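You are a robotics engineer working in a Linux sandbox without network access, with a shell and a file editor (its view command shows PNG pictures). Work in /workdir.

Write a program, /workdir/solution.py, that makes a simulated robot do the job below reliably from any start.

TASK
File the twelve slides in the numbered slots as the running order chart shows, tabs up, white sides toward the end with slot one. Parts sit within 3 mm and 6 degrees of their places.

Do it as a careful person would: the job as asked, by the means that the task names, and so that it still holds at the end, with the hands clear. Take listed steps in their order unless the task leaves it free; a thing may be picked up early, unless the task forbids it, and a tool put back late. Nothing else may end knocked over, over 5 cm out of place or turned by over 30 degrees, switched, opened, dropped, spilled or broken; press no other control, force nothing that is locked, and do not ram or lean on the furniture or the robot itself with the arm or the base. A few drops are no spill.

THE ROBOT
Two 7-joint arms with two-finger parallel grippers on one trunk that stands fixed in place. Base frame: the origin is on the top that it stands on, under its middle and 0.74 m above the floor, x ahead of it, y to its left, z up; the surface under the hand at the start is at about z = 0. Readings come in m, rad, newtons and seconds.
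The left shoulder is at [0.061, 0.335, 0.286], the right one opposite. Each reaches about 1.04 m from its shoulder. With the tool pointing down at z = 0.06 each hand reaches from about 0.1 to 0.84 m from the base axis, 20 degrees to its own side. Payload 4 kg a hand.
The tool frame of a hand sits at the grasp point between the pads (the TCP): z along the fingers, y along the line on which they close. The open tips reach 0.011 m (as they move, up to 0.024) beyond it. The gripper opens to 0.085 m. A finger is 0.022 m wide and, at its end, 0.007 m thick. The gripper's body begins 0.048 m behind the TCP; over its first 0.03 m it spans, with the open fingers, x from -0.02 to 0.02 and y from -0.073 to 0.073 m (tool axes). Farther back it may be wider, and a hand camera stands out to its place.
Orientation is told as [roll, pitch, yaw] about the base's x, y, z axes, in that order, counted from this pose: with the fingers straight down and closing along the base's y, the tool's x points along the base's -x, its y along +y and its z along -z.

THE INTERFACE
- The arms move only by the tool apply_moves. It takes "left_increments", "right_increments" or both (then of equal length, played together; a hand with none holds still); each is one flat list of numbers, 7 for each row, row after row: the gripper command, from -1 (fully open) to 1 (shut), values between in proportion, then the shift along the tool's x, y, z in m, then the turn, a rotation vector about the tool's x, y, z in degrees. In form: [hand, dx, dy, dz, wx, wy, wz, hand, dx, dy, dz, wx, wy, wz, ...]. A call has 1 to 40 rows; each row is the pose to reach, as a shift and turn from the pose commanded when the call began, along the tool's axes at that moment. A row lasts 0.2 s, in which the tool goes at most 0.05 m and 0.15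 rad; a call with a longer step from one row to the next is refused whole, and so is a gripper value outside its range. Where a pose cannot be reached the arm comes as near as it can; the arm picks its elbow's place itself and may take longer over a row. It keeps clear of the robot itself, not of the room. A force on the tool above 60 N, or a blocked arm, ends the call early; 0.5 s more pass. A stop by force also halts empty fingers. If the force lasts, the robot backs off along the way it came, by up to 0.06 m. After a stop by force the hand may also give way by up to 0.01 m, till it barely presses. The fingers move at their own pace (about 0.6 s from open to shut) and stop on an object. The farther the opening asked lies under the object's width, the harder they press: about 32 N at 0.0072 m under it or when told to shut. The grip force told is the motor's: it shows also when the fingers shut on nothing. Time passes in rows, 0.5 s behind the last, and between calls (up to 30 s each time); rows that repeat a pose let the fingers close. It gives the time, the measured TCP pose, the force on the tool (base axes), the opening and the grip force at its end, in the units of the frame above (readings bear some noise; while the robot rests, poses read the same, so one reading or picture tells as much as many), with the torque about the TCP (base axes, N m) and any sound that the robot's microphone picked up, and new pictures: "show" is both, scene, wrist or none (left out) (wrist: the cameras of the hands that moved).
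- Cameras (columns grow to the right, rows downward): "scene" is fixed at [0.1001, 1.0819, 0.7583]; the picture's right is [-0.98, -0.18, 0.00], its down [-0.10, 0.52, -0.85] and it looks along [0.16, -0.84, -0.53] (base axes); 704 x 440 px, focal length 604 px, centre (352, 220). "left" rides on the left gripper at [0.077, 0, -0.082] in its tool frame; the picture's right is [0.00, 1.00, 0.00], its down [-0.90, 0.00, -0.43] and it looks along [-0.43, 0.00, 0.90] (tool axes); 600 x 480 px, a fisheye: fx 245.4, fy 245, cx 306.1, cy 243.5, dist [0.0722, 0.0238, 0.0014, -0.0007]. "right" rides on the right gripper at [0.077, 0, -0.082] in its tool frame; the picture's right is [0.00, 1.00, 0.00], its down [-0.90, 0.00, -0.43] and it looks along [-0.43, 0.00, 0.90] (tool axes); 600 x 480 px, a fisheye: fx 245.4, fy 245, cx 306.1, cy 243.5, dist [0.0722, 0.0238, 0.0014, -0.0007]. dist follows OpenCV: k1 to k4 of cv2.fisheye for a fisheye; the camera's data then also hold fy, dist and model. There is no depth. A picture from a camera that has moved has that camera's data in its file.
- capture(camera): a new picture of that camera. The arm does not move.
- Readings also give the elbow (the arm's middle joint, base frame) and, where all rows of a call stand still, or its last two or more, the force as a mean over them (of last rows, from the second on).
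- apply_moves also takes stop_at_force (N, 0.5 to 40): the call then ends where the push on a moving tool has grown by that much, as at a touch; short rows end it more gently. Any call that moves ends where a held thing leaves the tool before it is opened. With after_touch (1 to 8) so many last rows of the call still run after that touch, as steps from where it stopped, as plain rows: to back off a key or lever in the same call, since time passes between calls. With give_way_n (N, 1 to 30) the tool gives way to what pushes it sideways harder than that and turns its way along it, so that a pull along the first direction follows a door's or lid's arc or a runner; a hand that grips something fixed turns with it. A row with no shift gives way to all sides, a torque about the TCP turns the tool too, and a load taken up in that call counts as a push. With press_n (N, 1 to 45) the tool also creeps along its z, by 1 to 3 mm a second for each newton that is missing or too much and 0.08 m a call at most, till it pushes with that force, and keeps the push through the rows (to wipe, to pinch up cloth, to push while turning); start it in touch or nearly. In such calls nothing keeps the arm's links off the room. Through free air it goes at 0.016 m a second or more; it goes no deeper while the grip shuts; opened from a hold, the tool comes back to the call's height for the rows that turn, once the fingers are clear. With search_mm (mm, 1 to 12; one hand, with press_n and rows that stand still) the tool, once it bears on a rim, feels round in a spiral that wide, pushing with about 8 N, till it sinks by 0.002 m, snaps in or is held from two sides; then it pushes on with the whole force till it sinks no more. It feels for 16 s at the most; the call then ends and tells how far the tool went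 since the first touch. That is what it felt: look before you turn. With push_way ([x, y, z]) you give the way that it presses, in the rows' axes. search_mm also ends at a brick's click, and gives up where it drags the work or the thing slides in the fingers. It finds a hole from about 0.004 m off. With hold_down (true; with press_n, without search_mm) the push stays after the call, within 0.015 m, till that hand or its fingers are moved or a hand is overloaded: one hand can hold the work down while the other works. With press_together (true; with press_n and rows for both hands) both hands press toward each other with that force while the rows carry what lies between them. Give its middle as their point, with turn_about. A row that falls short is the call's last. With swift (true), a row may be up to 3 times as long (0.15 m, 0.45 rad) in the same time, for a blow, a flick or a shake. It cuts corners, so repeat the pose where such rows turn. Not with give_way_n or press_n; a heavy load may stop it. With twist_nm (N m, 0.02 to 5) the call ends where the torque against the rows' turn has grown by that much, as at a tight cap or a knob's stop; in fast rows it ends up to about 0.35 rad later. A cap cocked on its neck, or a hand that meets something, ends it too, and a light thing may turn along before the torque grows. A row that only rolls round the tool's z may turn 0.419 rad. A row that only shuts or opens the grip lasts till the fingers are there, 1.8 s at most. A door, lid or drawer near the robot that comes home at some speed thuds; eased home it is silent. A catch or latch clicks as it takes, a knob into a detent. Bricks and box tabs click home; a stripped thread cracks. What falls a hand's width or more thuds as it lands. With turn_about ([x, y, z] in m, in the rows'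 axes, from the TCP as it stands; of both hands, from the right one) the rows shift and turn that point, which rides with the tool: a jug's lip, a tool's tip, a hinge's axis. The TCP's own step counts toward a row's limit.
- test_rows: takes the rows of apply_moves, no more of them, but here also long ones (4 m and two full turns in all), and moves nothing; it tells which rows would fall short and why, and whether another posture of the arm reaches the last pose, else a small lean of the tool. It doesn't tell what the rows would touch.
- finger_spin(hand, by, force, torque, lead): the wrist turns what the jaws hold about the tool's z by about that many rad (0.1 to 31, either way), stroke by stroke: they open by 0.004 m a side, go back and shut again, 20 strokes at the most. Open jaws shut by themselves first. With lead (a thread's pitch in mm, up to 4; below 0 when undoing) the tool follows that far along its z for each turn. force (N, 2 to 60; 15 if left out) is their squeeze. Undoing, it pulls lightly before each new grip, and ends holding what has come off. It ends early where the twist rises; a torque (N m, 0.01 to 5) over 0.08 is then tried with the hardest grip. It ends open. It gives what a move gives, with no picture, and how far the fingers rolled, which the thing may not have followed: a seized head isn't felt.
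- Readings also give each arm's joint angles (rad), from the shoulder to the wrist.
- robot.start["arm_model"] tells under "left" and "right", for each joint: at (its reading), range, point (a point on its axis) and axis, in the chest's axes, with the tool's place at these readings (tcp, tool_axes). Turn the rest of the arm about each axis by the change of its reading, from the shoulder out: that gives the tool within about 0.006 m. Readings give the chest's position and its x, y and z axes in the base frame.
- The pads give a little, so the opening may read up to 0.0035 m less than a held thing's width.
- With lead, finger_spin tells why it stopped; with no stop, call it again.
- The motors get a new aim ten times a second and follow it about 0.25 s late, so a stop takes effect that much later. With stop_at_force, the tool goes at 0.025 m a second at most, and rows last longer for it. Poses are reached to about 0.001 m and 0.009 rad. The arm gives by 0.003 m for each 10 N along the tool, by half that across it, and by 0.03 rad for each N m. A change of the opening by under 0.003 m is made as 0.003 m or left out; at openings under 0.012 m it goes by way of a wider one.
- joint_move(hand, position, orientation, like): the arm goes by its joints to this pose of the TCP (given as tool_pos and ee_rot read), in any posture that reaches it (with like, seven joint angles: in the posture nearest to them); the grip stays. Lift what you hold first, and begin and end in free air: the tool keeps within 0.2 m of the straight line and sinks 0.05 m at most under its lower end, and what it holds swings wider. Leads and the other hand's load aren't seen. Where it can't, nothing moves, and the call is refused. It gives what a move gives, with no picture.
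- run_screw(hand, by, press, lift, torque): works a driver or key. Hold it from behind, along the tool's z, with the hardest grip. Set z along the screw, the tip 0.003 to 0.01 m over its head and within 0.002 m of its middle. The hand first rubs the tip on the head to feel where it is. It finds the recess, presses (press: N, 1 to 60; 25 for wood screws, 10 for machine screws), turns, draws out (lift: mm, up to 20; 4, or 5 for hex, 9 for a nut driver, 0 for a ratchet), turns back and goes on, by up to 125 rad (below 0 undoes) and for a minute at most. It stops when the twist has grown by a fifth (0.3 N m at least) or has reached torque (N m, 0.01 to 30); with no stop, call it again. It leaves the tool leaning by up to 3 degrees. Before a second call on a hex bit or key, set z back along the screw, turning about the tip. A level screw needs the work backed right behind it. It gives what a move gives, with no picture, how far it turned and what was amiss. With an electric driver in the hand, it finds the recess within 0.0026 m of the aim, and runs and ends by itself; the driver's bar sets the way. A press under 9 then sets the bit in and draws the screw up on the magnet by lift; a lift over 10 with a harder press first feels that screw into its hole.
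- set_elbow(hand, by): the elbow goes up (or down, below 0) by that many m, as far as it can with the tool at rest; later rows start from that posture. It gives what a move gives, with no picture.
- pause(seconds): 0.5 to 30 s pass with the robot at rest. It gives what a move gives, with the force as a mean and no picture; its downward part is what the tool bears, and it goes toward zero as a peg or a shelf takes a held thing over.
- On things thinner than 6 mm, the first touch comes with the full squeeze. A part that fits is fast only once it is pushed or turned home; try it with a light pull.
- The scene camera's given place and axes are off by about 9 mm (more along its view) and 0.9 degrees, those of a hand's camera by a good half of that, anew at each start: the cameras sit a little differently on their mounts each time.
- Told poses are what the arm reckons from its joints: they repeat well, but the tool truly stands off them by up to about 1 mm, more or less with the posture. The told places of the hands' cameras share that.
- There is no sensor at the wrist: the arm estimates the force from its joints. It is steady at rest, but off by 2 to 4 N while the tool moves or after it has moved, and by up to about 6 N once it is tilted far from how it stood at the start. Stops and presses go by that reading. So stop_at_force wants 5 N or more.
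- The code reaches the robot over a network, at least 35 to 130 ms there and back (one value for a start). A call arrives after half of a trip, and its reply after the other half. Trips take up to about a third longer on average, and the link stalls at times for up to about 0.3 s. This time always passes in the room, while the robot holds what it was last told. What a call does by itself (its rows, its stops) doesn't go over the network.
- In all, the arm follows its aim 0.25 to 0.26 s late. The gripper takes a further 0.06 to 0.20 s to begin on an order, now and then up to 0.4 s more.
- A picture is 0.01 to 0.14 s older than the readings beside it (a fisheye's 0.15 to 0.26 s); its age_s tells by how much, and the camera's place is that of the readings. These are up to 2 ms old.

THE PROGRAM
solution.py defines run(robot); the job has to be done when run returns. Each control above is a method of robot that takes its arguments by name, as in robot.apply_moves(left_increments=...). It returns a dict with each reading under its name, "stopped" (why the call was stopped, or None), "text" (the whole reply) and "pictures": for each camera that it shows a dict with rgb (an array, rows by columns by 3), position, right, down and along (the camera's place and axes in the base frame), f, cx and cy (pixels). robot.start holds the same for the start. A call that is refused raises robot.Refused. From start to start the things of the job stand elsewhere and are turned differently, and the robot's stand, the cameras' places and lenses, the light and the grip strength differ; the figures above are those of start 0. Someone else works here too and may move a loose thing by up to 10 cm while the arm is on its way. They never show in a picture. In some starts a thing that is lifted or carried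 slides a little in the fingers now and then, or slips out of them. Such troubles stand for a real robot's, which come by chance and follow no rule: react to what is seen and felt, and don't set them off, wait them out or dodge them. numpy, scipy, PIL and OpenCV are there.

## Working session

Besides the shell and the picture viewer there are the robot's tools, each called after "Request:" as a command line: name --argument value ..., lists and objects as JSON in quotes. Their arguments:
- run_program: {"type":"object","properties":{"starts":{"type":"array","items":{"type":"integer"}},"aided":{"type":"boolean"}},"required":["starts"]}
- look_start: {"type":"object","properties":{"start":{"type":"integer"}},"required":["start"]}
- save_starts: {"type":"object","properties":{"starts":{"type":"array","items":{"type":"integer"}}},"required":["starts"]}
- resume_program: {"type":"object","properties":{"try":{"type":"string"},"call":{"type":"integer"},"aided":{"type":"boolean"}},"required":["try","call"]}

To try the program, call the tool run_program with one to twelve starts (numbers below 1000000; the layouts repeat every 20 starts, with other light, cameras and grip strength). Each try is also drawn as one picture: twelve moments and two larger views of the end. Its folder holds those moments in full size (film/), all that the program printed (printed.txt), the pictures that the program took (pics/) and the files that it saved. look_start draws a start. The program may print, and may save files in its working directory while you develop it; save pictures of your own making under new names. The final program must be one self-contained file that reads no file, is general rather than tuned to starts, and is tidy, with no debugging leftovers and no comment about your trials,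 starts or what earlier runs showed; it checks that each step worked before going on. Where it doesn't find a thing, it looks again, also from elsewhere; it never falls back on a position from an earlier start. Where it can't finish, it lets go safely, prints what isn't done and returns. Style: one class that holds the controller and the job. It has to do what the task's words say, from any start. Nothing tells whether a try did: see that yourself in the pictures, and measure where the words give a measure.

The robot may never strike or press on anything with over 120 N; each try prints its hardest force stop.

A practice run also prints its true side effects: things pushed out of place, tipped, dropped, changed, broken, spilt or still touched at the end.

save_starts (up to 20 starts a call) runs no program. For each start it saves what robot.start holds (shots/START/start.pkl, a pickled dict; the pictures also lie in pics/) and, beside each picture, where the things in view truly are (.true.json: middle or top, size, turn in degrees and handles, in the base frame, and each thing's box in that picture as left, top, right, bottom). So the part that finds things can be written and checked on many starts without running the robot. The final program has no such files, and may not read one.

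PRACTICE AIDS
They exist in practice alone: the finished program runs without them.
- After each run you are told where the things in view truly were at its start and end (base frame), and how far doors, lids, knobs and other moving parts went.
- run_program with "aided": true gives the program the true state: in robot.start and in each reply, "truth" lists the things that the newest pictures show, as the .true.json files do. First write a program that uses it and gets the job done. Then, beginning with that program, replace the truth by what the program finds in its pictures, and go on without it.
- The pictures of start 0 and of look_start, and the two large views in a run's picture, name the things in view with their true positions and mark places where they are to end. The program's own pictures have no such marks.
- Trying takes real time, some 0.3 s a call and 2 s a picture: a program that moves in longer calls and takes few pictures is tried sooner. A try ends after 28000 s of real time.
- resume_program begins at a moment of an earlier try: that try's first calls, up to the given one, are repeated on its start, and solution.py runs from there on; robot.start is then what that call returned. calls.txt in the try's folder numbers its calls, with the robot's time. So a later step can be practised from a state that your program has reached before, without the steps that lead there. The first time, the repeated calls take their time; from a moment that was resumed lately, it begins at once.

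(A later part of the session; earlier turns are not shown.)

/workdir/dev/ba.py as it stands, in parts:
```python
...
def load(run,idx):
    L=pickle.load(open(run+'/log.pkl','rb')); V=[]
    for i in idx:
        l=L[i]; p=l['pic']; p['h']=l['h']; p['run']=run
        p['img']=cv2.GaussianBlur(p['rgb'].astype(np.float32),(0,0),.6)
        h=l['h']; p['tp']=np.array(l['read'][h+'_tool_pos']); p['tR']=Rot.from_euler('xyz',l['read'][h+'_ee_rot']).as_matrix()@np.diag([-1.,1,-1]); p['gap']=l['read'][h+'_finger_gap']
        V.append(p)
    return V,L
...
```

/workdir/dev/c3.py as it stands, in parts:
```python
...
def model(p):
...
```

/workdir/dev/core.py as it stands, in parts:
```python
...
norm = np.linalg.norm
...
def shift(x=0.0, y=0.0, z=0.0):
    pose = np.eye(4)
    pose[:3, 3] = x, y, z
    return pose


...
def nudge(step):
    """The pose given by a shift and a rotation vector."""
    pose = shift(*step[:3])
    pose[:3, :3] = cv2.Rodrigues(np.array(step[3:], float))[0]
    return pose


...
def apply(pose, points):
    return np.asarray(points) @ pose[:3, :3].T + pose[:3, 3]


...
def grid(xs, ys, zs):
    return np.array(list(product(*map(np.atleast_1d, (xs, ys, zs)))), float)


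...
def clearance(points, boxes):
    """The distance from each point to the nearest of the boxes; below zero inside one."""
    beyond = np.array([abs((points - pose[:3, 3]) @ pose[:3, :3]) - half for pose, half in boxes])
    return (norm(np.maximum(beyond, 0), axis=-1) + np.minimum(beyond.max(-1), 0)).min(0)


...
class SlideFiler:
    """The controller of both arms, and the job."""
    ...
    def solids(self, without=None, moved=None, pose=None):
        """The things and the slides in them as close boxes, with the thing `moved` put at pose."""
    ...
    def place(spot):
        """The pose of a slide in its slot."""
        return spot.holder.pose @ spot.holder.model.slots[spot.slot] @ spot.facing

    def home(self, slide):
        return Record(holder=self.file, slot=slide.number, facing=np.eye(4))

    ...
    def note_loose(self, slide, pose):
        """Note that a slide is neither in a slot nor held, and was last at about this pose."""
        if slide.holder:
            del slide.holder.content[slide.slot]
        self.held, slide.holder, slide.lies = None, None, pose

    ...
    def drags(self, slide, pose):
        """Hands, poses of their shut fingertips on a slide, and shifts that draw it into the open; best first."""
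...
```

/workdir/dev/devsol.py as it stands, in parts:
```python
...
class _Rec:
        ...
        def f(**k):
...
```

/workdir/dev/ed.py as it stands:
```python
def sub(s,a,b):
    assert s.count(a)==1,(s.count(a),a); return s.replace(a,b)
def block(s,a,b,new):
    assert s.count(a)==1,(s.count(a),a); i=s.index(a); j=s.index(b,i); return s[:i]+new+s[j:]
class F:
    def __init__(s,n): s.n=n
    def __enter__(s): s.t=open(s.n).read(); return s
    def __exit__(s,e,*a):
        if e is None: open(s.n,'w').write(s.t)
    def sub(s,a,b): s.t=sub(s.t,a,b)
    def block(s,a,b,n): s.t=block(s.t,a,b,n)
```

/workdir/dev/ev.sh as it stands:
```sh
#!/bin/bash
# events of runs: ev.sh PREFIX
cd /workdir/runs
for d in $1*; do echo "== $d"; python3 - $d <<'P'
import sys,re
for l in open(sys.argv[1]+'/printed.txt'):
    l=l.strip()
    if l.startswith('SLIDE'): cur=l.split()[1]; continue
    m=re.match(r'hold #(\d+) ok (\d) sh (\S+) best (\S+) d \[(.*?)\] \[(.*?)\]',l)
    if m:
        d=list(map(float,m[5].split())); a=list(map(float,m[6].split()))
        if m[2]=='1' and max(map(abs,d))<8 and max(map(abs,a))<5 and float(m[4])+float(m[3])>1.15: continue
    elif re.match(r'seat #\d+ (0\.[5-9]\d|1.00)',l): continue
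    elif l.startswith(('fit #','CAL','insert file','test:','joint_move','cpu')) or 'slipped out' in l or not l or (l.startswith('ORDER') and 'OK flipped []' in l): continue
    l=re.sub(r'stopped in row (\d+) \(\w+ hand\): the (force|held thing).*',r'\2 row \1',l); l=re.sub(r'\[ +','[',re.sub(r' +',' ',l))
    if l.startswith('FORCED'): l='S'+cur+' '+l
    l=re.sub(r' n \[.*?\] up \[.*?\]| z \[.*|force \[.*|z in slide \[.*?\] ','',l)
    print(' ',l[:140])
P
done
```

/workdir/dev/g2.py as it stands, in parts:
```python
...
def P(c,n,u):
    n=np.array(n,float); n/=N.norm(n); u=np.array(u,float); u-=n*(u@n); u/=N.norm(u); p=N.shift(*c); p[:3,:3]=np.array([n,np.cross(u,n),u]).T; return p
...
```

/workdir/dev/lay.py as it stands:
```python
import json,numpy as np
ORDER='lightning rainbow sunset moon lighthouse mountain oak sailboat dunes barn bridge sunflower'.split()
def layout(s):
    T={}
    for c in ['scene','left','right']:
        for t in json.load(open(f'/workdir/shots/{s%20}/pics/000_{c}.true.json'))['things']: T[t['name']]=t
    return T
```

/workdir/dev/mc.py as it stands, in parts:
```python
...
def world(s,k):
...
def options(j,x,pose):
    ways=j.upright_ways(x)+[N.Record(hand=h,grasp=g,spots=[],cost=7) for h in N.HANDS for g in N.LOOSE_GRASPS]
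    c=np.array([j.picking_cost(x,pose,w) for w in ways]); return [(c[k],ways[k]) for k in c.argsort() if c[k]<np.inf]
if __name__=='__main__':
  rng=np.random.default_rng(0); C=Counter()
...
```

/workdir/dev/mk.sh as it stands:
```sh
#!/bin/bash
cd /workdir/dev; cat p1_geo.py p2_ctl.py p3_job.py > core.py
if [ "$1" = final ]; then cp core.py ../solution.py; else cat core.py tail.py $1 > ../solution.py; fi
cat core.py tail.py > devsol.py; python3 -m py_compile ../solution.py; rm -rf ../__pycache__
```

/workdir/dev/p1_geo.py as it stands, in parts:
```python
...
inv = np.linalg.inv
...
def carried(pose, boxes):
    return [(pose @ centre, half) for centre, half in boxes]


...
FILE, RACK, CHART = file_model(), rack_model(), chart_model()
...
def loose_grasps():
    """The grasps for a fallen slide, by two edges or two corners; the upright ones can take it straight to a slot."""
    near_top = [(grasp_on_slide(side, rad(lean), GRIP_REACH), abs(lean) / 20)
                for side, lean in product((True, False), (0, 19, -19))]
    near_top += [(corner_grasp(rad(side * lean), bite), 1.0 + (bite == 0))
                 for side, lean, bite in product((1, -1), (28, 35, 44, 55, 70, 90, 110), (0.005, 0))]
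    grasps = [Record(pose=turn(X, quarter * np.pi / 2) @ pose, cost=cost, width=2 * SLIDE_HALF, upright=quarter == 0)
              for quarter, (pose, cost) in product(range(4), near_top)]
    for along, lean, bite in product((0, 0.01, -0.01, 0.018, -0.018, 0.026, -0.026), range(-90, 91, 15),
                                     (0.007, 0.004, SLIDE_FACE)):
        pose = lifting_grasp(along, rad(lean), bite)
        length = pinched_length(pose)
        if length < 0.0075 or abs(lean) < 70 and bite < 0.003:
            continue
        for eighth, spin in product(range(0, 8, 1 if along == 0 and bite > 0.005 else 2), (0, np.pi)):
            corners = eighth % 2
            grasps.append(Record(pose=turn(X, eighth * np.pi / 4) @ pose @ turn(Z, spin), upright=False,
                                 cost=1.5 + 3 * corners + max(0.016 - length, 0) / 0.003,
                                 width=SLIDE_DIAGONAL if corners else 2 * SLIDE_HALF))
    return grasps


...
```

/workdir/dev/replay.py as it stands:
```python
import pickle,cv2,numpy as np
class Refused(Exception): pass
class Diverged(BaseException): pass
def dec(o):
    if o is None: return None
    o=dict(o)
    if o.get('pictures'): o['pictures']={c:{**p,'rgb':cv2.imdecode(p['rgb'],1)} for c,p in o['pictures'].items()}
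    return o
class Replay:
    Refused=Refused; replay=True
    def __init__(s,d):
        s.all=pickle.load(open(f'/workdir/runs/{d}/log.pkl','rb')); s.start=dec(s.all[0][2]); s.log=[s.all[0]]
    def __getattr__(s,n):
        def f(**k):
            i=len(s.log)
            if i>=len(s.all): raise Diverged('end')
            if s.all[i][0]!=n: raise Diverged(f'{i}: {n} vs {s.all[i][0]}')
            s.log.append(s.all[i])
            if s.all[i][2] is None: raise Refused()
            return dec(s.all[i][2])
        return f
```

```bash
cd /workdir/dev; ./mk.sh final; ./ev.sh 019 > /tmp/ev.txt; wc -l /tmp/ev.txt; cut -c1-125 /tmp/ev.txt | head -230
```

```text
364 /tmp/ev.txt
== 019_start61
  [90] stop: force row 4
  S3 FORCED DROP row 12 of 14 call 111
  inspect #125 guess 1.27 [0.322 0.08 0.031] -> 1.46 [0.32 0.082 0.029]
  FOUND call 135 [0.3199 0.0821 0.0294] true [0.321, 0.082, 0.031] yaw -67.0 tilt 0
  S4 FORCED DROP row 11 of 13 call 146
  inspect #151 guess 1.07 [0.357 0.069 0.104] -> 0.95 [0.351 0.071 0.06 ]
  inspect #175 guess 1.18 [0.25 0.381 0.03 ] -> 0.49 [0.23 0.367 0.032]
  inspect #203 guess 1.00 [0.404 0.253 0.066] -> 0.61 [0.404 0.253 0.066]
  FAIL 4 slide 4 could not be found call 228 true [0.331, 0.084, 0.048] yaw -64.0 tilt 50
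  The job is not done: slide 4 could not be found. Slides not filed: [4, 5, 6, 7, 8, 9, 10, 11, 12].
== 019_start63
  S1 FORCED DROP row 3 of 20 call 58
  SOUND ['heard: thud']
  inspect #63 guess 1.37 [0.326 -0.456 0.028] -> 1.76 [0.328 -0.452 0.034]
  FOUND call 73 [0.3282 -0.4516 0.0338] true [0.329, -0.451, 0.033] yaw -161.0 tilt 90
  PICK call 74 right tool tilt 5 held True 
  LAY call 79 True [0.42 -0.52 0.002] [-0.87 -0.5 0. ] cpu 1
  inspect #86 guess 1.31 [0.419 -0.522 0.007] -> 1.74 [0.419 -0.521 0.002]
  FOUND call 96 [0.4186 -0.5209 0.002 ] true [0.419, -0.521, 0.002] yaw 120.0 tilt 90
  PICK call 97 right tool tilt 55 held True 
  S4 FORCED DROP row 12 of 16 call 191
  SOUND ['heard: thud']
  inspect #196 guess 1.04 [0.421 -0.113 0.072] -> 0.85 [0.416 -0.132 0.036]
  inspect #212 guess 1.58 [0.416 -0.039 0.047] -> 1.66 [0.416 -0.039 0.047]
  FOUND call 222 [0.4165 -0.0391 0.0468] true [0.417, -0.039, 0.047] yaw 158.0 tilt 48
  PICK call 224 left tool tilt 60 held True 
  LAY call 229 True [0.5 0.04 0.002] [0.5 -0.87 0. ] cpu 1
  inspect #236 guess 1.64 [0.503 0.041 0.005] -> 1.84 [0.502 0.041 0.001]
  FOUND call 246 [0.5021 0.0414 0.0012] true [0.502, 0.041, 0.002] yaw -149.0 tilt 90
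  PICK call 248 right tool tilt 35 held True 
  insert rack 1 call 254
  S7 FORCED DROP row 5 of 16 call 343
  inspect #348 guess 1.72 [0.462 0.036 0.003] -> 1.80 [0.462 0.036 0.001]
  FOUND call 358 [0.4621 0.0361 0.0013] true [0.462, 0.036, 0.002] yaw -132.0 tilt 90
  PICK call 360 right tool tilt 0 held True 
  LAY call 365 True [0.3 0. 0.002] [-1. 0. 0.] cpu 2
  inspect #373 guess 1.65 [0.301 0.002 0.002] -> 1.81 [0.301 0.002 0.001]
  FOUND call 383 [0.3007 0.0015 0.0011] true [0.3, 0.001, 0.002] yaw 90.0 tilt 90
  PICK call 385 right tool tilt 46 held False 
  inspect #392 guess 1.68 [0.302 0.001 0.007] -> 1.79 [0.301 0.002 0.001]
  FOUND call 402 [0.301 0.0016 0.0015] true [0.3, 0.001, 0.002] yaw 90.0 tilt 90
  PICK call 404 right tool tilt 35 held True 
  insert rack 1 call 410
  [416] stop: force row 4
  S11 FORCED DROP row 12 of 16 call 527
  inspect #533 guess 1.07 [0.413 -0.116 0.069] -> 1.07 [0.415 -0.14 0.024]
  inspect #548 guess 1.41 [0.414 -0.094 0.047] -> 1.68 [0.414 -0.096 0.048]
  FOUND call 558 [0.414 -0.0956 0.0483] true [0.414, -0.095, 0.048] yaw -177.0 tilt 38
  PICK call 559 right tool tilt 7 held True 
  LAY call 564 True [0.3 -0.08 0.002] [-0.87 0.5 0. ] cpu 2
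  inspect #571 guess 1.48 [0.298 -0.066 0.005] -> 1.68 [0.298 -0.067 0.002]
  FOUND call 581 [0.2977 -0.0667 0.002 ] true [0.298, -0.067, 0.002] yaw -115.0 tilt 90
  PICK call 582 right tool tilt 46 held True 
  insert rack 4 call 588
  S12 FORCED DROP row 5 of 21 call 634
  inspect #639 guess 1.14 [0.535 -0.29 0.123] -> 0.60 [0.577 -0.246 0.059]
  inspect #651 guess 1.56 [0.285 -0.42 0.017] -> 1.64 [0.285 -0.42 0.017]
  FOUND call 661 [0.2855 -0.4197 0.0172] true [0.287, -0.42, 0.018] yaw -41.0 tilt 90
  [664] stop: force row 5
  PICK call 662 right tool tilt 49 held True 
  insert rack 4 call 668
  All twelve slides are filed.
== 019_start66
  S1 FORCED DROP row 3 of 19 call 56
  SOUND ['heard: thud']
  inspect #62 guess 1.68 [0.263 -0.241 0.012] -> 1.74 [0.263 -0.24 0.011]
  FOUND call 72 [0.2627 -0.2401 0.011 ] true [0.262, -0.24, 0.011] yaw -176.0 tilt 90
  PICK call 74 left tool tilt 7 held True 
  LAY call 80 True [0.18 -0.24 0.002] [0. 1. 0.] cpu 1
  inspect #89 guess 1.75 [0.18 -0.236 0.008] -> 1.85 [0.178 -0.238 0.002]
  FOUND call 99 [0.1782 -0.238 0.0019] true [0.177, -0.238, 0.002] yaw 1.0 tilt 90
  PICK call 101 left tool tilt 62 held True 
  S3 FORCED DROP row 2 of 19 call 153
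  inspect #161 guess 1.64 [0.301 -0.208 0.016] -> 1.65 [0.299 -0.207 0.018]
  FOUND call 171 [0.2995 -0.2067 0.0183] true [0.299, -0.207, 0.018] yaw -86.0 tilt 90
  PICK call 173 left tool tilt 19 held True 
  LAY call 179 True [0.14 -0.2 0.002] [0.5 0.87 0. ] cpu 1
  inspect #187 guess 1.46 [0.14 -0.199 0.004] -> 1.68 [0.139 -0.199 0.001]
  FOUND call 197 [0.1386 -0.1989 0.0015] true [0.139, -0.199, 0.002] yaw 150.0 tilt 90
  PICK call 198 left tool tilt 62 held True 
  insert rack 1 call 204
  [210] stop: force row 4
  [215] stop: force row 4
  S5 FORCED DROP row 1 of 39 call 281
  inspect #288 guess 1.50 [0.344 0.339 0.009] -> 1.63 [0.344 0.338 0.01 ]
  FOUND call 298 [0.3444 0.3384 0.0103] true [0.344, 0.338, 0.01] yaw -96.0 tilt 111
  PICK call 302 left tool tilt 7 held True 
  LAY call 307 True [0.3 0.36 0.002] [-0.5 -0.87 0. ] cpu 1
  inspect #314 guess 1.68 [0.302 0.361 0.008] -> 1.81 [0.3 0.36 0.001]
  FOUND call 324 [0.3003 0.3603 0.0008] true [0.301, 0.36, 0.002] yaw -31.0 tilt 90
  PICK call 326 right tool tilt 46 held True 
  insert rack 5 call 333
  [339] stop: force row 3
  S6 FORCED DROP row 2 of 19 call 383
  inspect #391 guess 1.51 [0.353 -0.136 0.054] -> 1.71 [0.353 -0.136 0.054]
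  FOUND call 401 [0.3532 -0.1362 0.0543] true [0.353, -0.136, 0.055] yaw -86.0 tilt 1
  S8 FORCED DROP row 5 of 19 call 456
  inspect #461 guess 1.04 [0.407 -0.173 0.06 ] -> 0.94 [0.411 -0.191 0.015]
  inspect #476 guess 1.72 [0.404 -0.203 0.001] -> 1.82 [0.404 -0.203 0.001]
  FOUND call 486 [0.4043 -0.2032 0.0014] true [0.403, -0.203, 0.002] yaw -79.0 tilt 90
  PICK call 487 right tool tilt 0 held True 
  LAY call 492 True [0.46 -0.32 0.002] [0. -1. 0.] cpu 1
  inspect #499 guess 1.67 [0.462 -0.32 0.005] -> 1.78 [0.461 -0.32 0.001]
  FOUND call 509 [0.4608 -0.3201 0.0015] true [0.46, -0.32, 0.002] yaw 180.0 tilt 90
  PICK call 510 right tool tilt 46 held True 
  insert rack 1 call 516
  insert rack 1 call 606
  All twelve slides are filed.
== 019_start67
  S1 FORCED DROP row 12 of 13 call 61
  inspect #66 guess 1.12 [0.244 0.029 0.072] -> 0.98 [0.245 0.028 0.068]
  inspect #78 guess 1.04 [0.225 0.035 0.048] -> 1.42 [0.225 0.035 0.049]
  inspect #90 guess 1.36 [0.225 0.035 0.049] -> 1.70 [0.226 0.034 0.048]
  FOUND call 100 [0.2258 0.0344 0.0484] true [0.226, 0.034, 0.049] yaw -65.0 tilt 33
  PICK call 102 right tool tilt 32 held True 
  S2 FORCED DROP row 1 of 11 call 130
  inspect #136 guess 1.00 [0.244 0.058 0.102] -> 0.78 [0.246 0.035 0.055]
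  inspect #151 guess 1.40 [0.241 0.232 0.03 ] -> 1.66 [0.242 0.233 0.03 ]
  FOUND call 161 [0.2417 0.2332 0.0295] true [0.242, 0.233, 0.031] yaw -79.0 tilt 1
  S4 FORCED DROP row 4 of 14 call 219
  inspect #259 guess 1.07 [0.226 0.36 0.041] -> 1.21 [0.226 0.359 0.04 ]
  FOUND call 281 [0.2259 0.359 0.0399] true [0.228, 0.358, 0.041] yaw 106.0 tilt 180
  PICK call 284 left tool tilt 28 held True 
  hold #291 ok 1 sh 0.41 best 0.59 d [-2.5 0.6 1.7] [0.9 2.2 1.3]
  hold #294 ok 1 sh 0.44 best 0.58 d [-0.1 0.2 -0. ] [-0.1 0.6 1.2]
  [296] stop: force row 3
  hold #299 ok 1 sh 0.44 best 0.64 d [-0.8 -0.2 -3. ] [-0.4 2.2 0.5]
  [301] stop: force row 4
  hold #304 ok 1 sh 0.47 best 0.63 d [0.3 0.2 1. ] [-0.3 0.3 0.4]
  [306] stop: force row 5
  hold #309 ok 1 sh 0.40 best 0.63 d [0. 0. -0.] [-0.1 0.1 0.2]
  [311] stop: force row 4
  hold #314 ok 1 sh 0.45 best 0.64 d [0.1 -0.2 0.5] [-0.3 0. -0. ]
  [316] stop: force row 4
  hold #319 ok 1 sh 0.47 best 0.64 d [0.4 -0.1 -0.2] [-0.2 -0.2 0.2]
  [321] stop: force row 4
  hold #326 ok 1 sh 0.42 best 0.67 d [-0.2 0.1 -0. ] [-0.2 -0.1 0.1]
  hold #329 ok 1 sh 0.47 best 0.63 d [-0.4 -0.2 -0.7] [-0.1 -0.1 -0. ]
  [331] stop: force row 4
  hold #334 ok 1 sh 0.49 best 0.63 d [0.3 -0.1 0.7] [0.3 -0.1 -0.2]
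  [336] stop: force row 4
  hold #339 ok 1 sh 0.44 best 0.63 d [0. 0.3 0. ] [-0.1 0.1 -0. ]
  [341] stop: force row 5
  hold #344 ok 1 sh 0.50 best 0.63 d [0.2 -0.2 0.3] [0.1 0. -0.2]
  [346] stop: force row 4
  hold #349 ok 1 sh 0.47 best 0.64 d [0.1 0.1 0.5] [-0.2 0.1 -0. ]
  [351] stop: force row 4
  hold #354 ok 1 sh 0.45 best 0.64 d [0.3 0.7 -0. ] [0.1 0. 0.1]
  [356] stop: force row 4
  hold #361 ok 1 sh 0.44 best 0.71 d [1.5 -0.5 1.5] [-0.2 0.4 -0.3]
  hold #364 ok 1 sh 0.44 best 0.68 d [1.2 0.4 1.7] [-0. 0.6 0.2]
  [366] stop: force row 3
  [371] stop: force row 2
  [376] stop: force row 2
  [381] stop: force row 2
  [386] stop: force row 2
  [391] stop: force row 2
  [401] stop: force row 3
  [406] stop: force row 2
  [411] stop: force row 2
  [415] stop: force row 2
  [420] stop: force row 2
  [425] stop: force row 2
  [435] stop: force row 2
  [440] stop: force row 2
  [444] stop: force row 2
  [448] stop: force row 1
  [453] stop: force row 2
  [458] stop: force row 3
  hold #463 ok 1 sh 0.44 best 0.70 d [0.8 -0.6 2.6] [0.2 -1.3 0.2]
  [468] stop: force row 2
  [473] stop: force row 2
  [478] stop: force row 2
  [482] stop: force row 1
  [487] stop: force row 2
  [492] stop: force row 2
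  [502] stop: force row 3
  [507] stop: force row 2
  [512] stop: force row 2
  [517] stop: force row 3
  [522] stop: force row 3
  [527] stop: force row 3
  [537] stop: force row 2
  [542] stop: force row 2
  [547] stop: force row 2
  [552] stop: force row 2
  [557] stop: force row 2
  [562] stop: force row 2
  [571] stop: force row 2
  [576] stop: force row 2
  [581] stop: force row 3
  [586] stop: force row 2
  [591] stop: force row 3
  [596] stop: force row 3
  [606] stop: force row 2
  [611] stop: force row 3
  [616] stop: force row 2
  hold #619 ok 1 sh 0.47 best 0.67 d [0.3 -0.2 0.1] [-0. -0.1 -0.2]
  [620] stop: force row 2
  [625] stop: force row 3
  hold #628 ok 1 sh 0.46 best 0.69 d [0.5 -0. 0.1] [0.1 -0.5 0.1]
  [630] stop: force row 2
  [640] stop: force row 2
  [645] stop: force row 2
  [650] stop: force row 2
  [655] stop: force row 2
  [660] stop: force row 3
  hold #663 ok 1 sh 0.39 best 0.72 d [0.5 -0.1 -0.1] [0.2 -0.6 -0.2]
  [665] stop: force row 2
  [675] stop: force row 2
  [680] stop: force row 2
  hold #683 ok 1 sh 0.42 best 0.72 d [0.2 -0.2 0.3] [0.2 -0.8 0.1]
  [685] stop: force row 3
  hold #688 ok 1 sh 0.42 best 0.72 d [0.4 0.1 0.4] [-0.1 -0.1 -0.1]
  [689] stop: force row 2
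  hold #692 ok 1 sh 0.42 best 0.70 d [0. 0.2 -0.2] [0.1 -0.3 -0.2]
  [693] stop: force row 1
  hold #696 ok 1 sh 0.42 best 0.72 d [-0.4 -0.1 0.2] [0.1 -0.1 0. ]
  [698] stop: force row 2
  hold #706 ok 1 sh 0.41 best 0.72 d [0.1 0.3 1.6] [0.1 -1. -0.3]
  [708] stop: force row 3
  [713] stop: force row 3
  [718] stop: force row 2
  [723] stop: force row 2
  insert rack 1 call 729
  hold #730 ok 1 sh 0.40 best 0.70 d [-0.6 0.2 -1.2] [-0.2 -0.2 0. ]
  hold #733 ok 1 sh 0.41 best 0.72 d [-0. 0. -0.] [-0.1 -0.2 -0.1]
  [735] stop: force row 3
  hold #738 ok 1 sh 0.41 best 0.71 d [0.3 0.1 0.3] [-0.2 0.2 0.2]
```

```bash
cd /workdir/dev; sed -n '231,400p' /tmp/ev.txt | grep -v -e 'hold #' | cut -c1-125 | awk '/stop: force/{n++; next} {if(n){print "  ("n" stops)"; n=0}; print}'
```

```text
  (5 stops)
  insert rack 1 call 771
  (6 stops)
  insert rack 1 call 806
  (6 stops)
  insert rack 1 call 841
  (4 stops)
  inspect #884 guess 1.78 [0.233 0.231 0.017] -> 1.85 [0.233 0.231 0.017]
  FOUND call 894 [0.2326 0.2307 0.017 ] true [0.233, 0.231, 0.018] yaw 100.0 tilt 90
  PICK call 896 right tool tilt 33 held True 
  (1 stops)
  LAY call 902 True [0.14 0.2 0.002] [0.5 -0.87 0. ] cpu 1
  FAIL 4 slide 4 would not go into its slot call 907 true [0.14, 0.201, 0.002] yaw 31.0 tilt 90
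  The job is not done: slide 4 would not go into its slot. Slides not filed: [4, 5, 6, 7, 8, 9, 10, 11, 12].
== 019_start69
  S3 FORCED DROP row 24 of 25 call 106
  inspect #112 guess 1.65 [0.344 -0.241 0.006] -> 1.78 [0.343 -0.241 0.011]
  FOUND call 122 [0.343 -0.241 0.0107] true [0.343, -0.241, 0.01] yaw -145.0 tilt 99
  PICK call 124 left tool tilt 10 held True 
  LAY call 130 True [0.3 -0.16 0.002] [-0. 1. 0.] cpu 1
  inspect #138 guess 1.55 [0.301 -0.161 0.001] -> 1.84 [0.3 -0.161 0.001]
  FOUND call 148 [0.3003 -0.1607 0.0005] true [0.3, -0.161, 0.002] yaw 180.0 tilt 90
  PICK call 150 left tool tilt 46 held True 
  insert rack 2 flipped call 156
  S7 FORCED DROP row 5 of 23 call 266
  SOUND ['heard: thud']
  inspect #274 guess 1.78 [0.41 0.103 0.001] -> 1.80 [0.41 0.103 0.001]
  FOUND call 284 [0.4095 0.1031 0.0015] true [0.409, 0.103, 0.002] yaw -53.0 tilt 90
  PICK call 286 right tool tilt 46 held True 
  insert rack 6 flipped call 294
  (2 stops)
  S8 FORCED DROP row 4 of 25 call 351
  inspect #357 guess 1.31 [0.405 -0.237 0.041] -> 1.35 [0.399 -0.239 0.034]
  inspect #369 guess 1.14 [0.237 -0.187 0.058] -> 1.03 [0.237 -0.192 0.037]
  inspect #381 guess 1.62 [0.404 -0.238 0.035] -> 1.81 [0.403 -0.239 0.035]
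  FOUND call 391 [0.4034 -0.2385 0.0351] true [0.404, -0.239, 0.035] yaw -94.0 tilt 137
  (1 stops)
  DRAG call 391 to [0.403 -0.309 0.035]
  inspect #398 guess 1.26 [0.403 -0.301 0.046] -> 1.10 [0.397 -0.301 0.034]
  inspect #431 guess 1.13 [0.403 -0.303 0.036] -> 1.07 [0.403 -0.301 0.037]
  inspect #449 guess 1.12 [0.237 -0.12 0.101] -> 1.09 [0.208 -0.156 0.047]
  inspect #461 guess 1.04 [0.26 -0.215 0.034] -> 1.02 [0.261 -0.216 0.035]
  inspect #473 guess 1.04 [0.293 -0.245 0.036] -> 1.12 [0.293 -0.245 0.036]
  FAIL 8 slide 8 could not be found call 489 true [0.401, -0.301, 0.035] yaw -95.0 tilt 137
  The job is not done: slide 8 could not be found. Slides not filed: [8, 9, 10, 11, 12].
== 019_start74
  S1 FORCED DROP row 2 of 17 call 64
  SOUND ['heard: thud']
  inspect #70 guess 1.04 [0.216 -0.055 0.071] -> 1.10 [0.206 -0.075 0.024]
  inspect #82 guess 1.52 [0.303 -0.044 0.031] -> 1.74 [0.304 -0.044 0.031]
  FOUND call 92 [0.3038 -0.0441 0.0306] true [0.305, -0.044, 0.031] yaw -81.0 tilt 8
  S5 FORCED DROP row 4 of 22 call 193
  SOUND ['heard: thud']
  inspect #198 guess 1.47 [0.149 0.462 0.006] -> 1.76 [0.152 0.46 0.009]
  FOUND call 208 [0.1524 0.46 0.0091] true [0.152, 0.46, 0.01] yaw -152.0 tilt 90
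  (1 stops)
  DRAG call 208 to [0.092 0.495 0.009]
  inspect #215 guess 1.72 [0.143 0.466 0.002] -> 1.87 [0.144 0.466 0.001]
  FOUND call 225 [0.1439 0.4659 0.0013] true [0.144, 0.466, 0.002] yaw -152.0 tilt 90
  (1 stops)
  DRAG call 225 to [0.076 0.484 0.002]
  inspect #232 guess 1.31 [0.078 0.489 0.049] -> 1.86 [0.076 0.484 0.003]
  FOUND call 242 [0.0764 0.4836 0.0029] true [0.077, 0.484, 0.002] yaw -152.0 tilt 90
  PICK call 243 left tool tilt 35 held True 
  LAY call 248 True [0.34 0.56 0.002] [0.5 -0.87 0. ] cpu 1
  inspect #255 guess 1.39 [0.342 0.561 0.012] -> 1.84 [0.34 0.56 0.002]
  FOUND call 265 [0.3397 0.5597 0.002 ] true [0.34, 0.56, 0.002] yaw 31.0 tilt 90
  PICK call 266 left tool tilt 55 held True 
  S9 FORCED DROP row 1 of 21 call 360
  inspect #365 guess 1.72 [0.233 0.408 0.018] -> 1.82 [0.233 0.408 0.018]
  FOUND call 375 [0.2327 0.4078 0.0181] true [0.233, 0.407, 0.018] yaw -61.0 tilt 90
  DRAG call 375 to [0.233 0.408 0.018]
  inspect #389 guess 1.66 [0.233 0.407 0.016] -> 1.80 [0.233 0.407 0.017]
  FOUND call 399 [0.2327 0.4067 0.0171] true [0.234, 0.407, 0.018] yaw -61.0 tilt 90
  (1 stops)
  DRAG call 399 to [0.172 0.372 0.017]
  inspect #410 guess 1.67 [0.201 0.391 0.014] -> 1.82 [0.201 0.391 0.015]
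  FOUND call 421 [0.2009 0.3906 0.0155] true [0.202, 0.39, 0.012] yaw -62.0 tilt 64
  DRAG call 421 to [0.201 0.391 0.015]
  inspect #432 guess 1.74 [0.201 0.391 0.012] -> 1.78 [0.201 0.391 0.013]
  FOUND call 443 [0.2006 0.3906 0.0127] true [0.202, 0.39, 0.012] yaw -62.0 tilt 64
  (1 stops)
  DRAG call 443 to [0.201 0.321 0.013]
  inspect #460 guess 1.66 [0.198 0.386 0.01 ] -> 1.81 [0.199 0.386 0.011]
  FOUND call 470 [0.1991 0.3857 0.0114] true [0.2, 0.385, 0.011] yaw -60.0 tilt 67
  (1 stops)
  DRAG call 471 to [0.199 0.316 0.011]
  inspect #481 guess 1.76 [0.198 0.379 0.009] -> 1.77 [0.198 0.378 0.011]
  FOUND call 491 [0.1979 0.3781 0.0111] true [0.198, 0.378, 0.01] yaw -60.0 tilt 70
  FAIL 9 slide 9 has fallen where it can't be picked up call 492 true [0.198, 0.378, 0.01] yaw -60.0 tilt 70
  The job is not done: slide 9 has fallen where it can't be picked up. Slides not filed: [9, 10, 11, 12].
```

```bash
cd /workdir/runs; for d in *; do if ! grep -q "FORCED" $d/printed.txt 2>/dev/null; then grep -H -A6 -e "slipped out" $d/printed.txt | grep -e FOUND | head -1 | sed 's/ \+/ /g; s/printed.txt-//; s/ n \[.*true/ true/' | cut -c1-140; fi; done; ls | cut -c1-3 | uniq -c | tr '\n' ';'; grep -l "held thing" */printed.txt | tr '\n' ' '; grep -n -i -e "left the" -e "held thing" 018_start108/calls.txt | cut -c1-300 | head; sed -n 100,104p 018_start108/calls.txt | cut -c1-200
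```

```text
016_start41/ FOUND call 122 [0.3001 0.075 0.0217] true [0.274, -0.201, 0.031] yaw -87.0 tilt 3 z [0.006, 0.056] cpu 87
016_start45/ FOUND call 345 [0.2042 0.3019 0.0349] true [0.205, 0.302, 0.036] yaw -99.0 tilt 17 z [0.005, 0.067] cpu 26
      1 002;      1 003;      1 004;      1 005;      1 006;      2 007;      6 008;      1 009;      4 010;      8 011;      1 012;     11 013;      2 014;      4 015;     10 016;      6 017;      2 018;      6 019;010_start5/printed.txt 011_start8/printed.txt 013_start14/printed.txt 013_start16/printed.txt 013_start19/printed.txt 015_start2/printed.txt 016_start41/printed.txt 016_start45/printed.txt 017_start54/printed.txt 017_start56/printed.txt 100 172.7 s apply_moves
101 174.2 s apply_moves
102 175.6 s apply_moves
103 176.8 s apply_moves
104 176.9 s capturegrep: 002_start1/printed.txt: No such file or directory
```

```bash
cd /workdir/runs; for d in 010_start5 011_start8 013_start14 013_start16 013_start19 016_start41 016_start45 016_start4[2-9] 013_start* ; do grep -H -B4 -A7 -m1 -e "held thing" -e "slipped" $d/printed.txt | grep -v -e 'fit #' -e 'seat #' | sed 's/ \+/ /g; s/.printed.txt.//' | cut -c1-150 | head -6; done 2>/dev/null | awk '!s[$0]++' | head -70
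```

```text
010_start5 [129] stop: stopped in row 9 (left hand): the held thing left the tool; the commanded pose is now the measured one
010_start5 SOUND ['heard: thud, thud']
010_start5 joint_move left
010_start5Traceback (most recent call last):
010_start5 File "solution.py", line 1168, in run
010_start5 j = _Dev(r); j.run()
011_start8SLIDE 8 call 222 left white lean 28 t 328
011_start8 hold #230 ok 1 sh 0.88 best 0.88 d [-0.7 0.7 -0.2] [-0.1 0.2 -0.1]
011_start8 insert file 14 call 232
011_start8 [232] stop: stopped in row 9 (left hand): the held thing left the tool; the commanded pose is now the measured one
011_start8 SOUND ['heard: thud']
011_start8FAIL 8 lost call 233
013_start14SLIDE 2 call 77 left dark lean -10 t 120
013_start14 hold #85 ok 1 sh 0.91 best 0.93 d [0.4 0.7 0.5] [-0.2 0.2 -0.2]
013_start14 insert file 2 call 87
013_start14 [87] stop: stopped in row 12 (left hand): the held thing left the tool; the commanded pose is now the measured one
013_start14 SOUND ['heard: thud']
013_start14FAIL 2 lost call 88
013_start16SLIDE 12 call 294 right dark lean 0 t 408
013_start16 hold #302 ok 1 sh 0.82 best 0.83 d [ 0. -0.2 0.6] [0.2 0.2 0.2]
013_start16 insert file 12 call 304
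013_start16 [304] stop: stopped in row 6 (right hand): the held thing left the tool; the commanded pose is now the measured one
013_start16 SOUND ['heard: thud']
013_start16FAIL 12 lost call 305
013_start19SLIDE 10 call 269 left white lean 0 t 440
013_start19 hold #277 ok 1 sh 0.85 best 0.85 d [-0.6 0.4 0.1] [-0.1 0.1 -0. ]
013_start19 insert file 10 call 279
013_start19 [279] stop: stopped in row 5 (left hand): the held thing left the tool; the commanded pose is now the measured one
013_start19 SOUND ['heard: thud']
013_start19FAIL 10 lost call 280
016_start41 ORDER [7, 0, 10, 4, 2, 11, 3, 9, 1, 8, 5, 6] OK flipped []
016_start41SLIDE 1 call 52 left white lean 0 t 91
016_start41 [59] stop: stopped in row 4 (left hand): the held thing left the tool; the commanded pose is now the measured one
016_start41Slide 1 slipped out of the fingers; looking for it.
016_start41 inspect #66 guess 0.61 [ 0.26 -0.197 0.053] -> 0.68 [ 0.272 -0.201 0.034]
016_start41 inspect #75 guess 0.66 [ 0.274 -0.202 0.032] -> 0.63 [ 0.279 -0.205 0.024]
016_start45 hold #319 ok 1 sh 0.86 best 0.92 d [ 0.4 -0.2 0.2] [-0. 0.4 -0.4]
016_start45 insert rack 1 call 321
016_start45 hold #322 ok 1 sh 0.91 best 0.93 d [0.4 0.1 0.2] [-0. 0.1 0.1]
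016_start45 [324] stop: stopped in row 10 (left hand): the held thing left the tool; the commanded pose is now the measured one
016_start45Slide 9 slipped out of the fingers; looking for it.
016_start45 inspect #338 guess 0.76 [0.204 0.303 0.035] -> 0.88 [0.204 0.302 0.035]
```

```bash
cd /workdir/dev; export OMP_NUM_THREADS=1 OPENBLAS_NUM_THREADS=1; (python3 ep.py 019_start61 019_start69 > /tmp/e1.txt 2>&1 &) ; python3 ep.py 019_start67 019_start74; sleep 20; cat /tmp/e1.txt; grep -A12 "FOUND call 391" ../runs/019_start69/printed.txt | cut -c1-170 | head -14; grep -A3 -e "FOUND call 375" -e "FOUND call 491" ../runs/019_start74/printed.txt | cut -c1-170
```

```text
019_start67 end [(0, 64, 12, [0.226, 0.034, 0.049]), (1, 133, 9, [0.242, 0.233, 0.031]), (3, 222, 19, [0.228, 0.358, 0.041]), (3, 878, 5, [0.233, 0.231, 0.018])]
019_start74 end [(0, 67, 8, [0.305, -0.044, 0.031]), (4, 196, 4, [0.152, 0.46, 0.01]), (4, 213, 4, [0.144, 0.466, 0.002]), (4, 230, 4, [0.077, 0.484, 0.002]), (4, 253, 4, [0.34, 0.56, 0.002]), (8, 363, 4, [0.233, 0.407, 0.018]), (8, 382, 5, [0.234, 0.407, 0.018]), (8, 406, 4, [0.202, 0.39, 0.012]), (8, 428, 4, [0.202, 0.39, 0.012]), (8, 456, 4, [0.2, 0.385, 0.011]), (8, 477, 4, [0.198, 0.378, 0.01])]
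019_start61 end [(2, 114, 7, [0.321, 0.082, 0.031]), (3, 149, 25, [0.331, 0.084, 0.048])]
  FOUND call 391 [ 0.4034 -0.2385  0.0351] n [-0.74  0.05 -0.67] up [ 0.67 -0.04 -0.74] true [0.404, -0.239, 0.035] yaw -94.0 tilt 137 z [0.016, 0.054] cpu 40
   [393] stop: stopped in row 10 (right hand): the force on the tool changed by as much as was asked; the commanded pose now 
  DRAG call 391 to [ 0.403 -0.309  0.035]
   inspect #398 guess 1.26 [ 0.403 -0.301  0.046] -> 1.10 [ 0.397 -0.301  0.034]
   inspect #431 guess 1.13 [ 0.403 -0.303  0.036] -> 1.07 [ 0.403 -0.301  0.037]
   inspect #449 guess 1.12 [ 0.237 -0.12   0.101] -> 1.09 [ 0.208 -0.156  0.047]
   inspect #461 guess 1.04 [ 0.26  -0.215  0.034] -> 1.02 [ 0.261 -0.216  0.035]
   inspect #473 guess 1.04 [ 0.293 -0.245  0.036] -> 1.12 [ 0.293 -0.245  0.036]
  FAIL 8 slide 8 could not be found call 489 true [0.401, -0.301, 0.035] yaw -95.0 tilt 137 z [0.016, 0.054]
The job is not done: slide 8 could not be found. Slides not filed: [8, 9, 10, 11, 12].
  cpu 323.9 calls 490
                                                                                                                                                                          
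  FOUND call 375 [0.2327 0.4078 0.0181] n [-0.01  0.06 -1.  ] up [0.88 0.47 0.02] true [0.233, 0.407, 0.018] yaw -61.0 tilt 90 z [0.016, 0.019] cpu 12
   test: (row 35: the arm would meet the other arm; short by 0.016 m and 0.017 rad; another posture of the ar
  DRAG call 375 to [0.233 0.408 0.018]
   inspect #389 guess 1.66 [0.233 0.407 0.016] -> 1.80 [0.233 0.407 0.017]
--
  FOUND call 491 [0.1979 0.3781 0.0111] n [ 0.33  0.18 -0.93] up [0.8  0.47 0.37] true [0.198, 0.378, 0.01] yaw -60.0 tilt 70 z [0.0, 0.02] cpu 13
  FAIL 9 slide 9 has fallen where it can't be picked up call 492 true [0.198, 0.378, 0.01] yaw -60.0 tilt 70 z [0.0, 0.02]
The job is not done: slide 9 has fallen where it can't be picked up. Slides not filed: [9, 10, 11, 12].
  cpu 197.9 calls 492
```

```bash
cd /workdir/dev; export OMP_NUM_THREADS=1 OPENBLAS_NUM_THREADS=1; cat > land.py <<'E'
# plausible landings on and beside racks / the file, by stochastic descent
from mc import *
from scipy.spatial.transform import Rotation as Ro
from multiprocessing import Pool
g=np.linspace(-.0245,.0245,13); PTS=N.grid(0,g,g)
def settle(j,p,rng):
    boxes=[b for b in j.solids() if N.clearance(p[:3,3]*[1,1,0]+[0,0,.03],[b])<.13]+[N.TABLE]
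    for it in range(260):
        s=.004 if it<150 else .0015; c=rng.normal(0,s*.5,(24,3)); c[:,2]=-abs(c[:,2])*rng.uniform(0,2,24); R=Ro.from_rotvec(rng.normal(0,s*25,(24,3))*rng.uniform(0,1,(24,1))).as_matrix()@p[:3,:3]
        T=p[:3,3]+c; ok=N.clearance(PTS@R.swapaxes(1,2)+T[:,None],boxes).min(1)>.0014; gain=-c[:,2]-.25*N.norm(c[:,:2],axis=1); gain[~ok]=-1
        if gain.max()>0: p=N.shift(*T[gain.argmax()]); p[:3,:3]=R[gain.argmax()]
    return p
def one(i):
    rng=np.random.default_rng(i); s=i%20; k=int(rng.integers(12)); j=world(s,k); x=j.slides[k]; where='rack' if i%100<80 else 'file'
    a=j.place(x) if where=='rack' else j.place(j.home(x)); j.note_loose(x,None)
    for _ in range(50):
        p=N.shift(*rng.normal(0,.022,2),0)@a@N.nudge(np.r_[0,0,0,rng.normal(0,[.3,.7,.3])]); p[2,3]=.125
        if N.clearance(N.apply(p,PTS),j.solids()).min()>.002: break
    return s,k,where,settle(j,p,rng)
if __name__=='__main__':
    L=Pool(2).map(one,range(300)); pickle.dump(L,open('cache/land.pkl','wb'))
    print(Counter((w,round(p[2,3],2),abs(p[2,0])>.97) for s,k,w,p in L).most_common())
E
time python3 land.py
cat > mc2.py <<'E'
from mc import *
from multiprocessing import Pool
L=pickle.load(open('cache/land.pkl','rb'))
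def one(c):
    s,k,w,p=c; j=world(s,k); x=j.slides[k]; j.note_loose(x,None); O=options(j,x,p)
    return len(O), bool(not O and next(j.drags(x,p),None))
if __name__=='__main__':
    t=time.time(); R=Pool(2).map(one,L,chunksize=5); pickle.dump(R,open('/tmp/R.pkl','wb'))
    print(sorted(Counter((c[2],'table' if c[3][2,3]<.003 else 'other','ok' if r[0]>3 else 'few' if r[0] else 'drag' if r[1] else 'none') for c,r in zip(L,R)).items()),round(time.time()-t))
E
./mk.sh; ./mk.sh final; python3 mc2.py
```

```text
multiprocessing.pool.RemoteTraceback: 
"""
Traceback (most recent call last):
  File "/workdir/dev/land.py", line 14, in one
    rng=np.random.default_rng(i); s=i%20; k=int(rng.integers(12)); j=world(s,k); x=j.slides[k]; where='rack' if i%100<80 else 'file'
                                                                     ~~~~~^^^^^
  File "/workdir/dev/mc.py", line 7, in world
    j.file=N.Record(model=N.FILE,pose=P(T['slide file'],0)@N.shift(y=0.0103),content={}); c=T['running order chart']
                                                                                            ~^^^^^^^^^^^^^^^^^^^^^^^
KeyError: 'running order chart'
"""

The above exception was the direct cause of the following exception:

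Traceback (most recent call last):
  File "/workdir/dev/land.py", line 21, in <module>
    L=Pool(2).map(one,range(300)); pickle.dump(L,open('cache/land.pkl','wb'))
KeyError: 'running order chart'

real	0m34.417s
user	0m35.378s
sys	0m5.770s
Traceback (most recent call last):
  File "/workdir/dev/mc2.py", line 3, in <module>
    L=pickle.load(open('cache/land.pkl','rb'))
                  ~~~~^^^^^^^^^^^^^^^^^^^^^^^
FileNotFoundError: [Errno 2] No such file or directory: 'cache/land.pkl'
```

```bash
cd /workdir/dev; export OMP_NUM_THREADS=1 OPENBLAS_NUM_THREADS=1; python3 - <<'E'
from ed import F
with F('mc.py') as f: f.sub("c=T['running order chart']","c=T.get('running order chart',dict(centre=[.68,0],yaw=-90))")
E
time python3 land.py; python3 mc2.py
```

```text
[(('rack', np.float64(0.02), np.True_), 50), (('rack', np.float64(0.04), np.True_), 49), (('rack', np.float64(0.0), np.True_), 48), (('rack', np.float64(0.01), np.False_), 41), (('rack', np.float64(0.03), np.False_), 32), (('file', np.float64(0.02), np.False_), 22), (('rack', np.float64(0.02), np.False_), 12), (('file', np.float64(0.05), np.False_), 12), (('file', np.float64(0.0), np.True_), 12), (('file', np.float64(0.04), np.True_), 8), (('rack', np.float64(0.04), np.False_), 6), (('file', np.float64(0.06), np.True_), 5), (('rack', np.float64(0.07), np.False_), 1), (('rack', np.float64(0.05), np.False_), 1), (('file', np.float64(0.06), np.False_), 1)]
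[(('file', 'other', 'drag'), 10), (('file', 'other', 'none'), 5), (('file', 'other', 'ok'), 33), (('file', 'table', 'ok'), 12), (('rack', 'other', 'drag'), 8), (('rack', 'other', 'few'), 7), (('rack', 'other', 'ok'), 177), (('rack', 'table', 'drag'), 3), (('rack', 'table', 'few'), 1), (('rack', 'table', 'ok'), 44)] 296
real	2m4.540s
user	3m8.463s
sys	0m29.292s
```

```bash
cd /workdir/dev; export OMP_NUM_THREADS=1 OPENBLAS_NUM_THREADS=1; python3 - <<'E'
import pickle
L=pickle.load(open('cache/land.pkl','rb')); R=pickle.load(open('/tmp/R.pkl','rb'))
from g2 import P
H=[c for c,r in zip(L,R) if r[0]<=3]
H+=[(9,7,'real69',P([0.4034,-0.2385,0.0351],[-0.74,0.05,-0.67],[0.67,-0.04,-0.74])),(14,8,'real74a',P([0.2327,0.4078,0.0181],[0,0,-1],[.88,.47,0])),(14,8,'real74b',P([0.1979,0.3781,0.0111],[.33,.18,-.93],[.8,.47,.37])),(8,0,'real8',P((0.0843,0.0399,0.0015),[0,0,-1],[.99,-.16,0]))]
pickle.dump(H,open('cache/hard.pkl','wb'))
from ed import F
with F('p1_geo.py') as f:
    f.sub("product((0, 0.01, -0.01, 0.018, -0.018, 0.026, -0.026), range(-90, 91, 15),","product(np.arange(-8, 9) * 0.0033, range(-90, 91, 15),")
E
cat > mc3.py <<'E'
from mc import *
from multiprocessing import Pool
L=pickle.load(open('cache/hard.pkl','rb'))
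if 'exact' in sys.argv: N.SlideFiler.bulk=lambda s: s.solids()+N.carried(s.chart.pose,N.CHART.bulk)
def one(c):
    s,k,w,p=c; j=world(s,k); x=j.slides[k]; j.note_loose(x,None); t=time.time(); O=options(j,x,p); t=time.time()-t
    h=min(j.racks+[j.file],key=lambda h:N.clearance(p[:3,3],N.carried(h.pose,h.model.solids))); q=N.inv(h.pose)@p
    return len(O),'%s s%d k%d %s at %s n %s r %.2f t %.0f'%(w,s,k,h.model.name,(q[:3,3]*1000).round(),q[:3,0].round(1),min(N.norm((p[:3,3]-a.shoulder)[:2]) for a in j.arms.values()),t)
if __name__=='__main__':
    R=Pool(2).map(one,L); print([r[0] for r in R])
    if 'v' in sys.argv: print('\n'.join(r[1] for r in R if r[0]==0))
E
./mk.sh; ./mk.sh final; python3 mc3.py; python3 mc3.py exact v
```

```text
[1, 0, 4, 1, 0, 0, 0, 0, 0, 0, 0, 0, 0, 2, 0, 1, 4, 0, 21, 0, 0, 0, 0, 0, 0, 0, 1, 2, 2, 18, 0, 0, 0, 0, 17, 3, 9, 0]
[15, 8, 8, 12, 15, 26, 0, 0, 0, 0, 0, 0, 10, 10, 20, 7, 42, 8, 151, 0, 0, 0, 0, 0, 0, 0, 8, 8, 2, 34, 33, 0, 0, 0, 22, 11, 24, 0]
file s0 k10 file at [43. -1. 23.] n [-0.   0.7  0.8] r 0.46 t 5
file s2 k8 file at [33.  1. 23.] n [-0.  -0.7  0.8] r 0.18 t 3
file s14 k0 file at [-36.   1.  23.] n [ 0.   0.7 -0.8] r 0.32 t 2
file s16 k9 file at [45. -1. 23.] n [0.  0.7 0.8] r 0.43 t 5
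file s17 k1 file at [-27.   1.  23.] n [-0.  -0.7  0.8] r 0.44 t 2
file s18 k4 file at [-10.   2.  23.] n [ 0.   0.7 -0.8] r 0.33 t 2
rack s14 k4 rack at [-25.  57.  28.] n [-0.4 -0.   0.9] r 0.19 t 2
file s0 k2 file at [-27.   1.  23.] n [ 0.  -0.7  0.8] r 0.51 t 2
file s2 k9 file at [41. -2. 23.] n [0.  0.7 0.8] r 0.18 t 3
file s4 k4 file at [-3.  2. 23.] n [-0.   0.7 -0.8] r 0.33 t 2
file s5 k3 file at [-14.  -2.  23.] n [-0.   0.7  0.8] r 0.36 t 3
file s10 k3 file at [-15.  -2.  23.] n [0.  0.7 0.8] r 0.35 t 2
file s12 k9 file at [35. -2. 23.] n [-0.  -0.7 -0.8] r 0.49 t 4
file s8 k2 file at [-28.  -1.  23.] n [-0.  -0.7 -0.8] r 0.21 t 2
file s13 k1 file at [-32.   1.  23.] n [-0.  -0.7  0.8] r 0.34 t 2
file s17 k2 file at [-27.  -1.  23.] n [-0.   0.7  0.7] r 0.44 t 3
real8 s8 k0 file at [-107.  -48.    2.] n [ 0.  0. -1.] r 0.29 t 1
```

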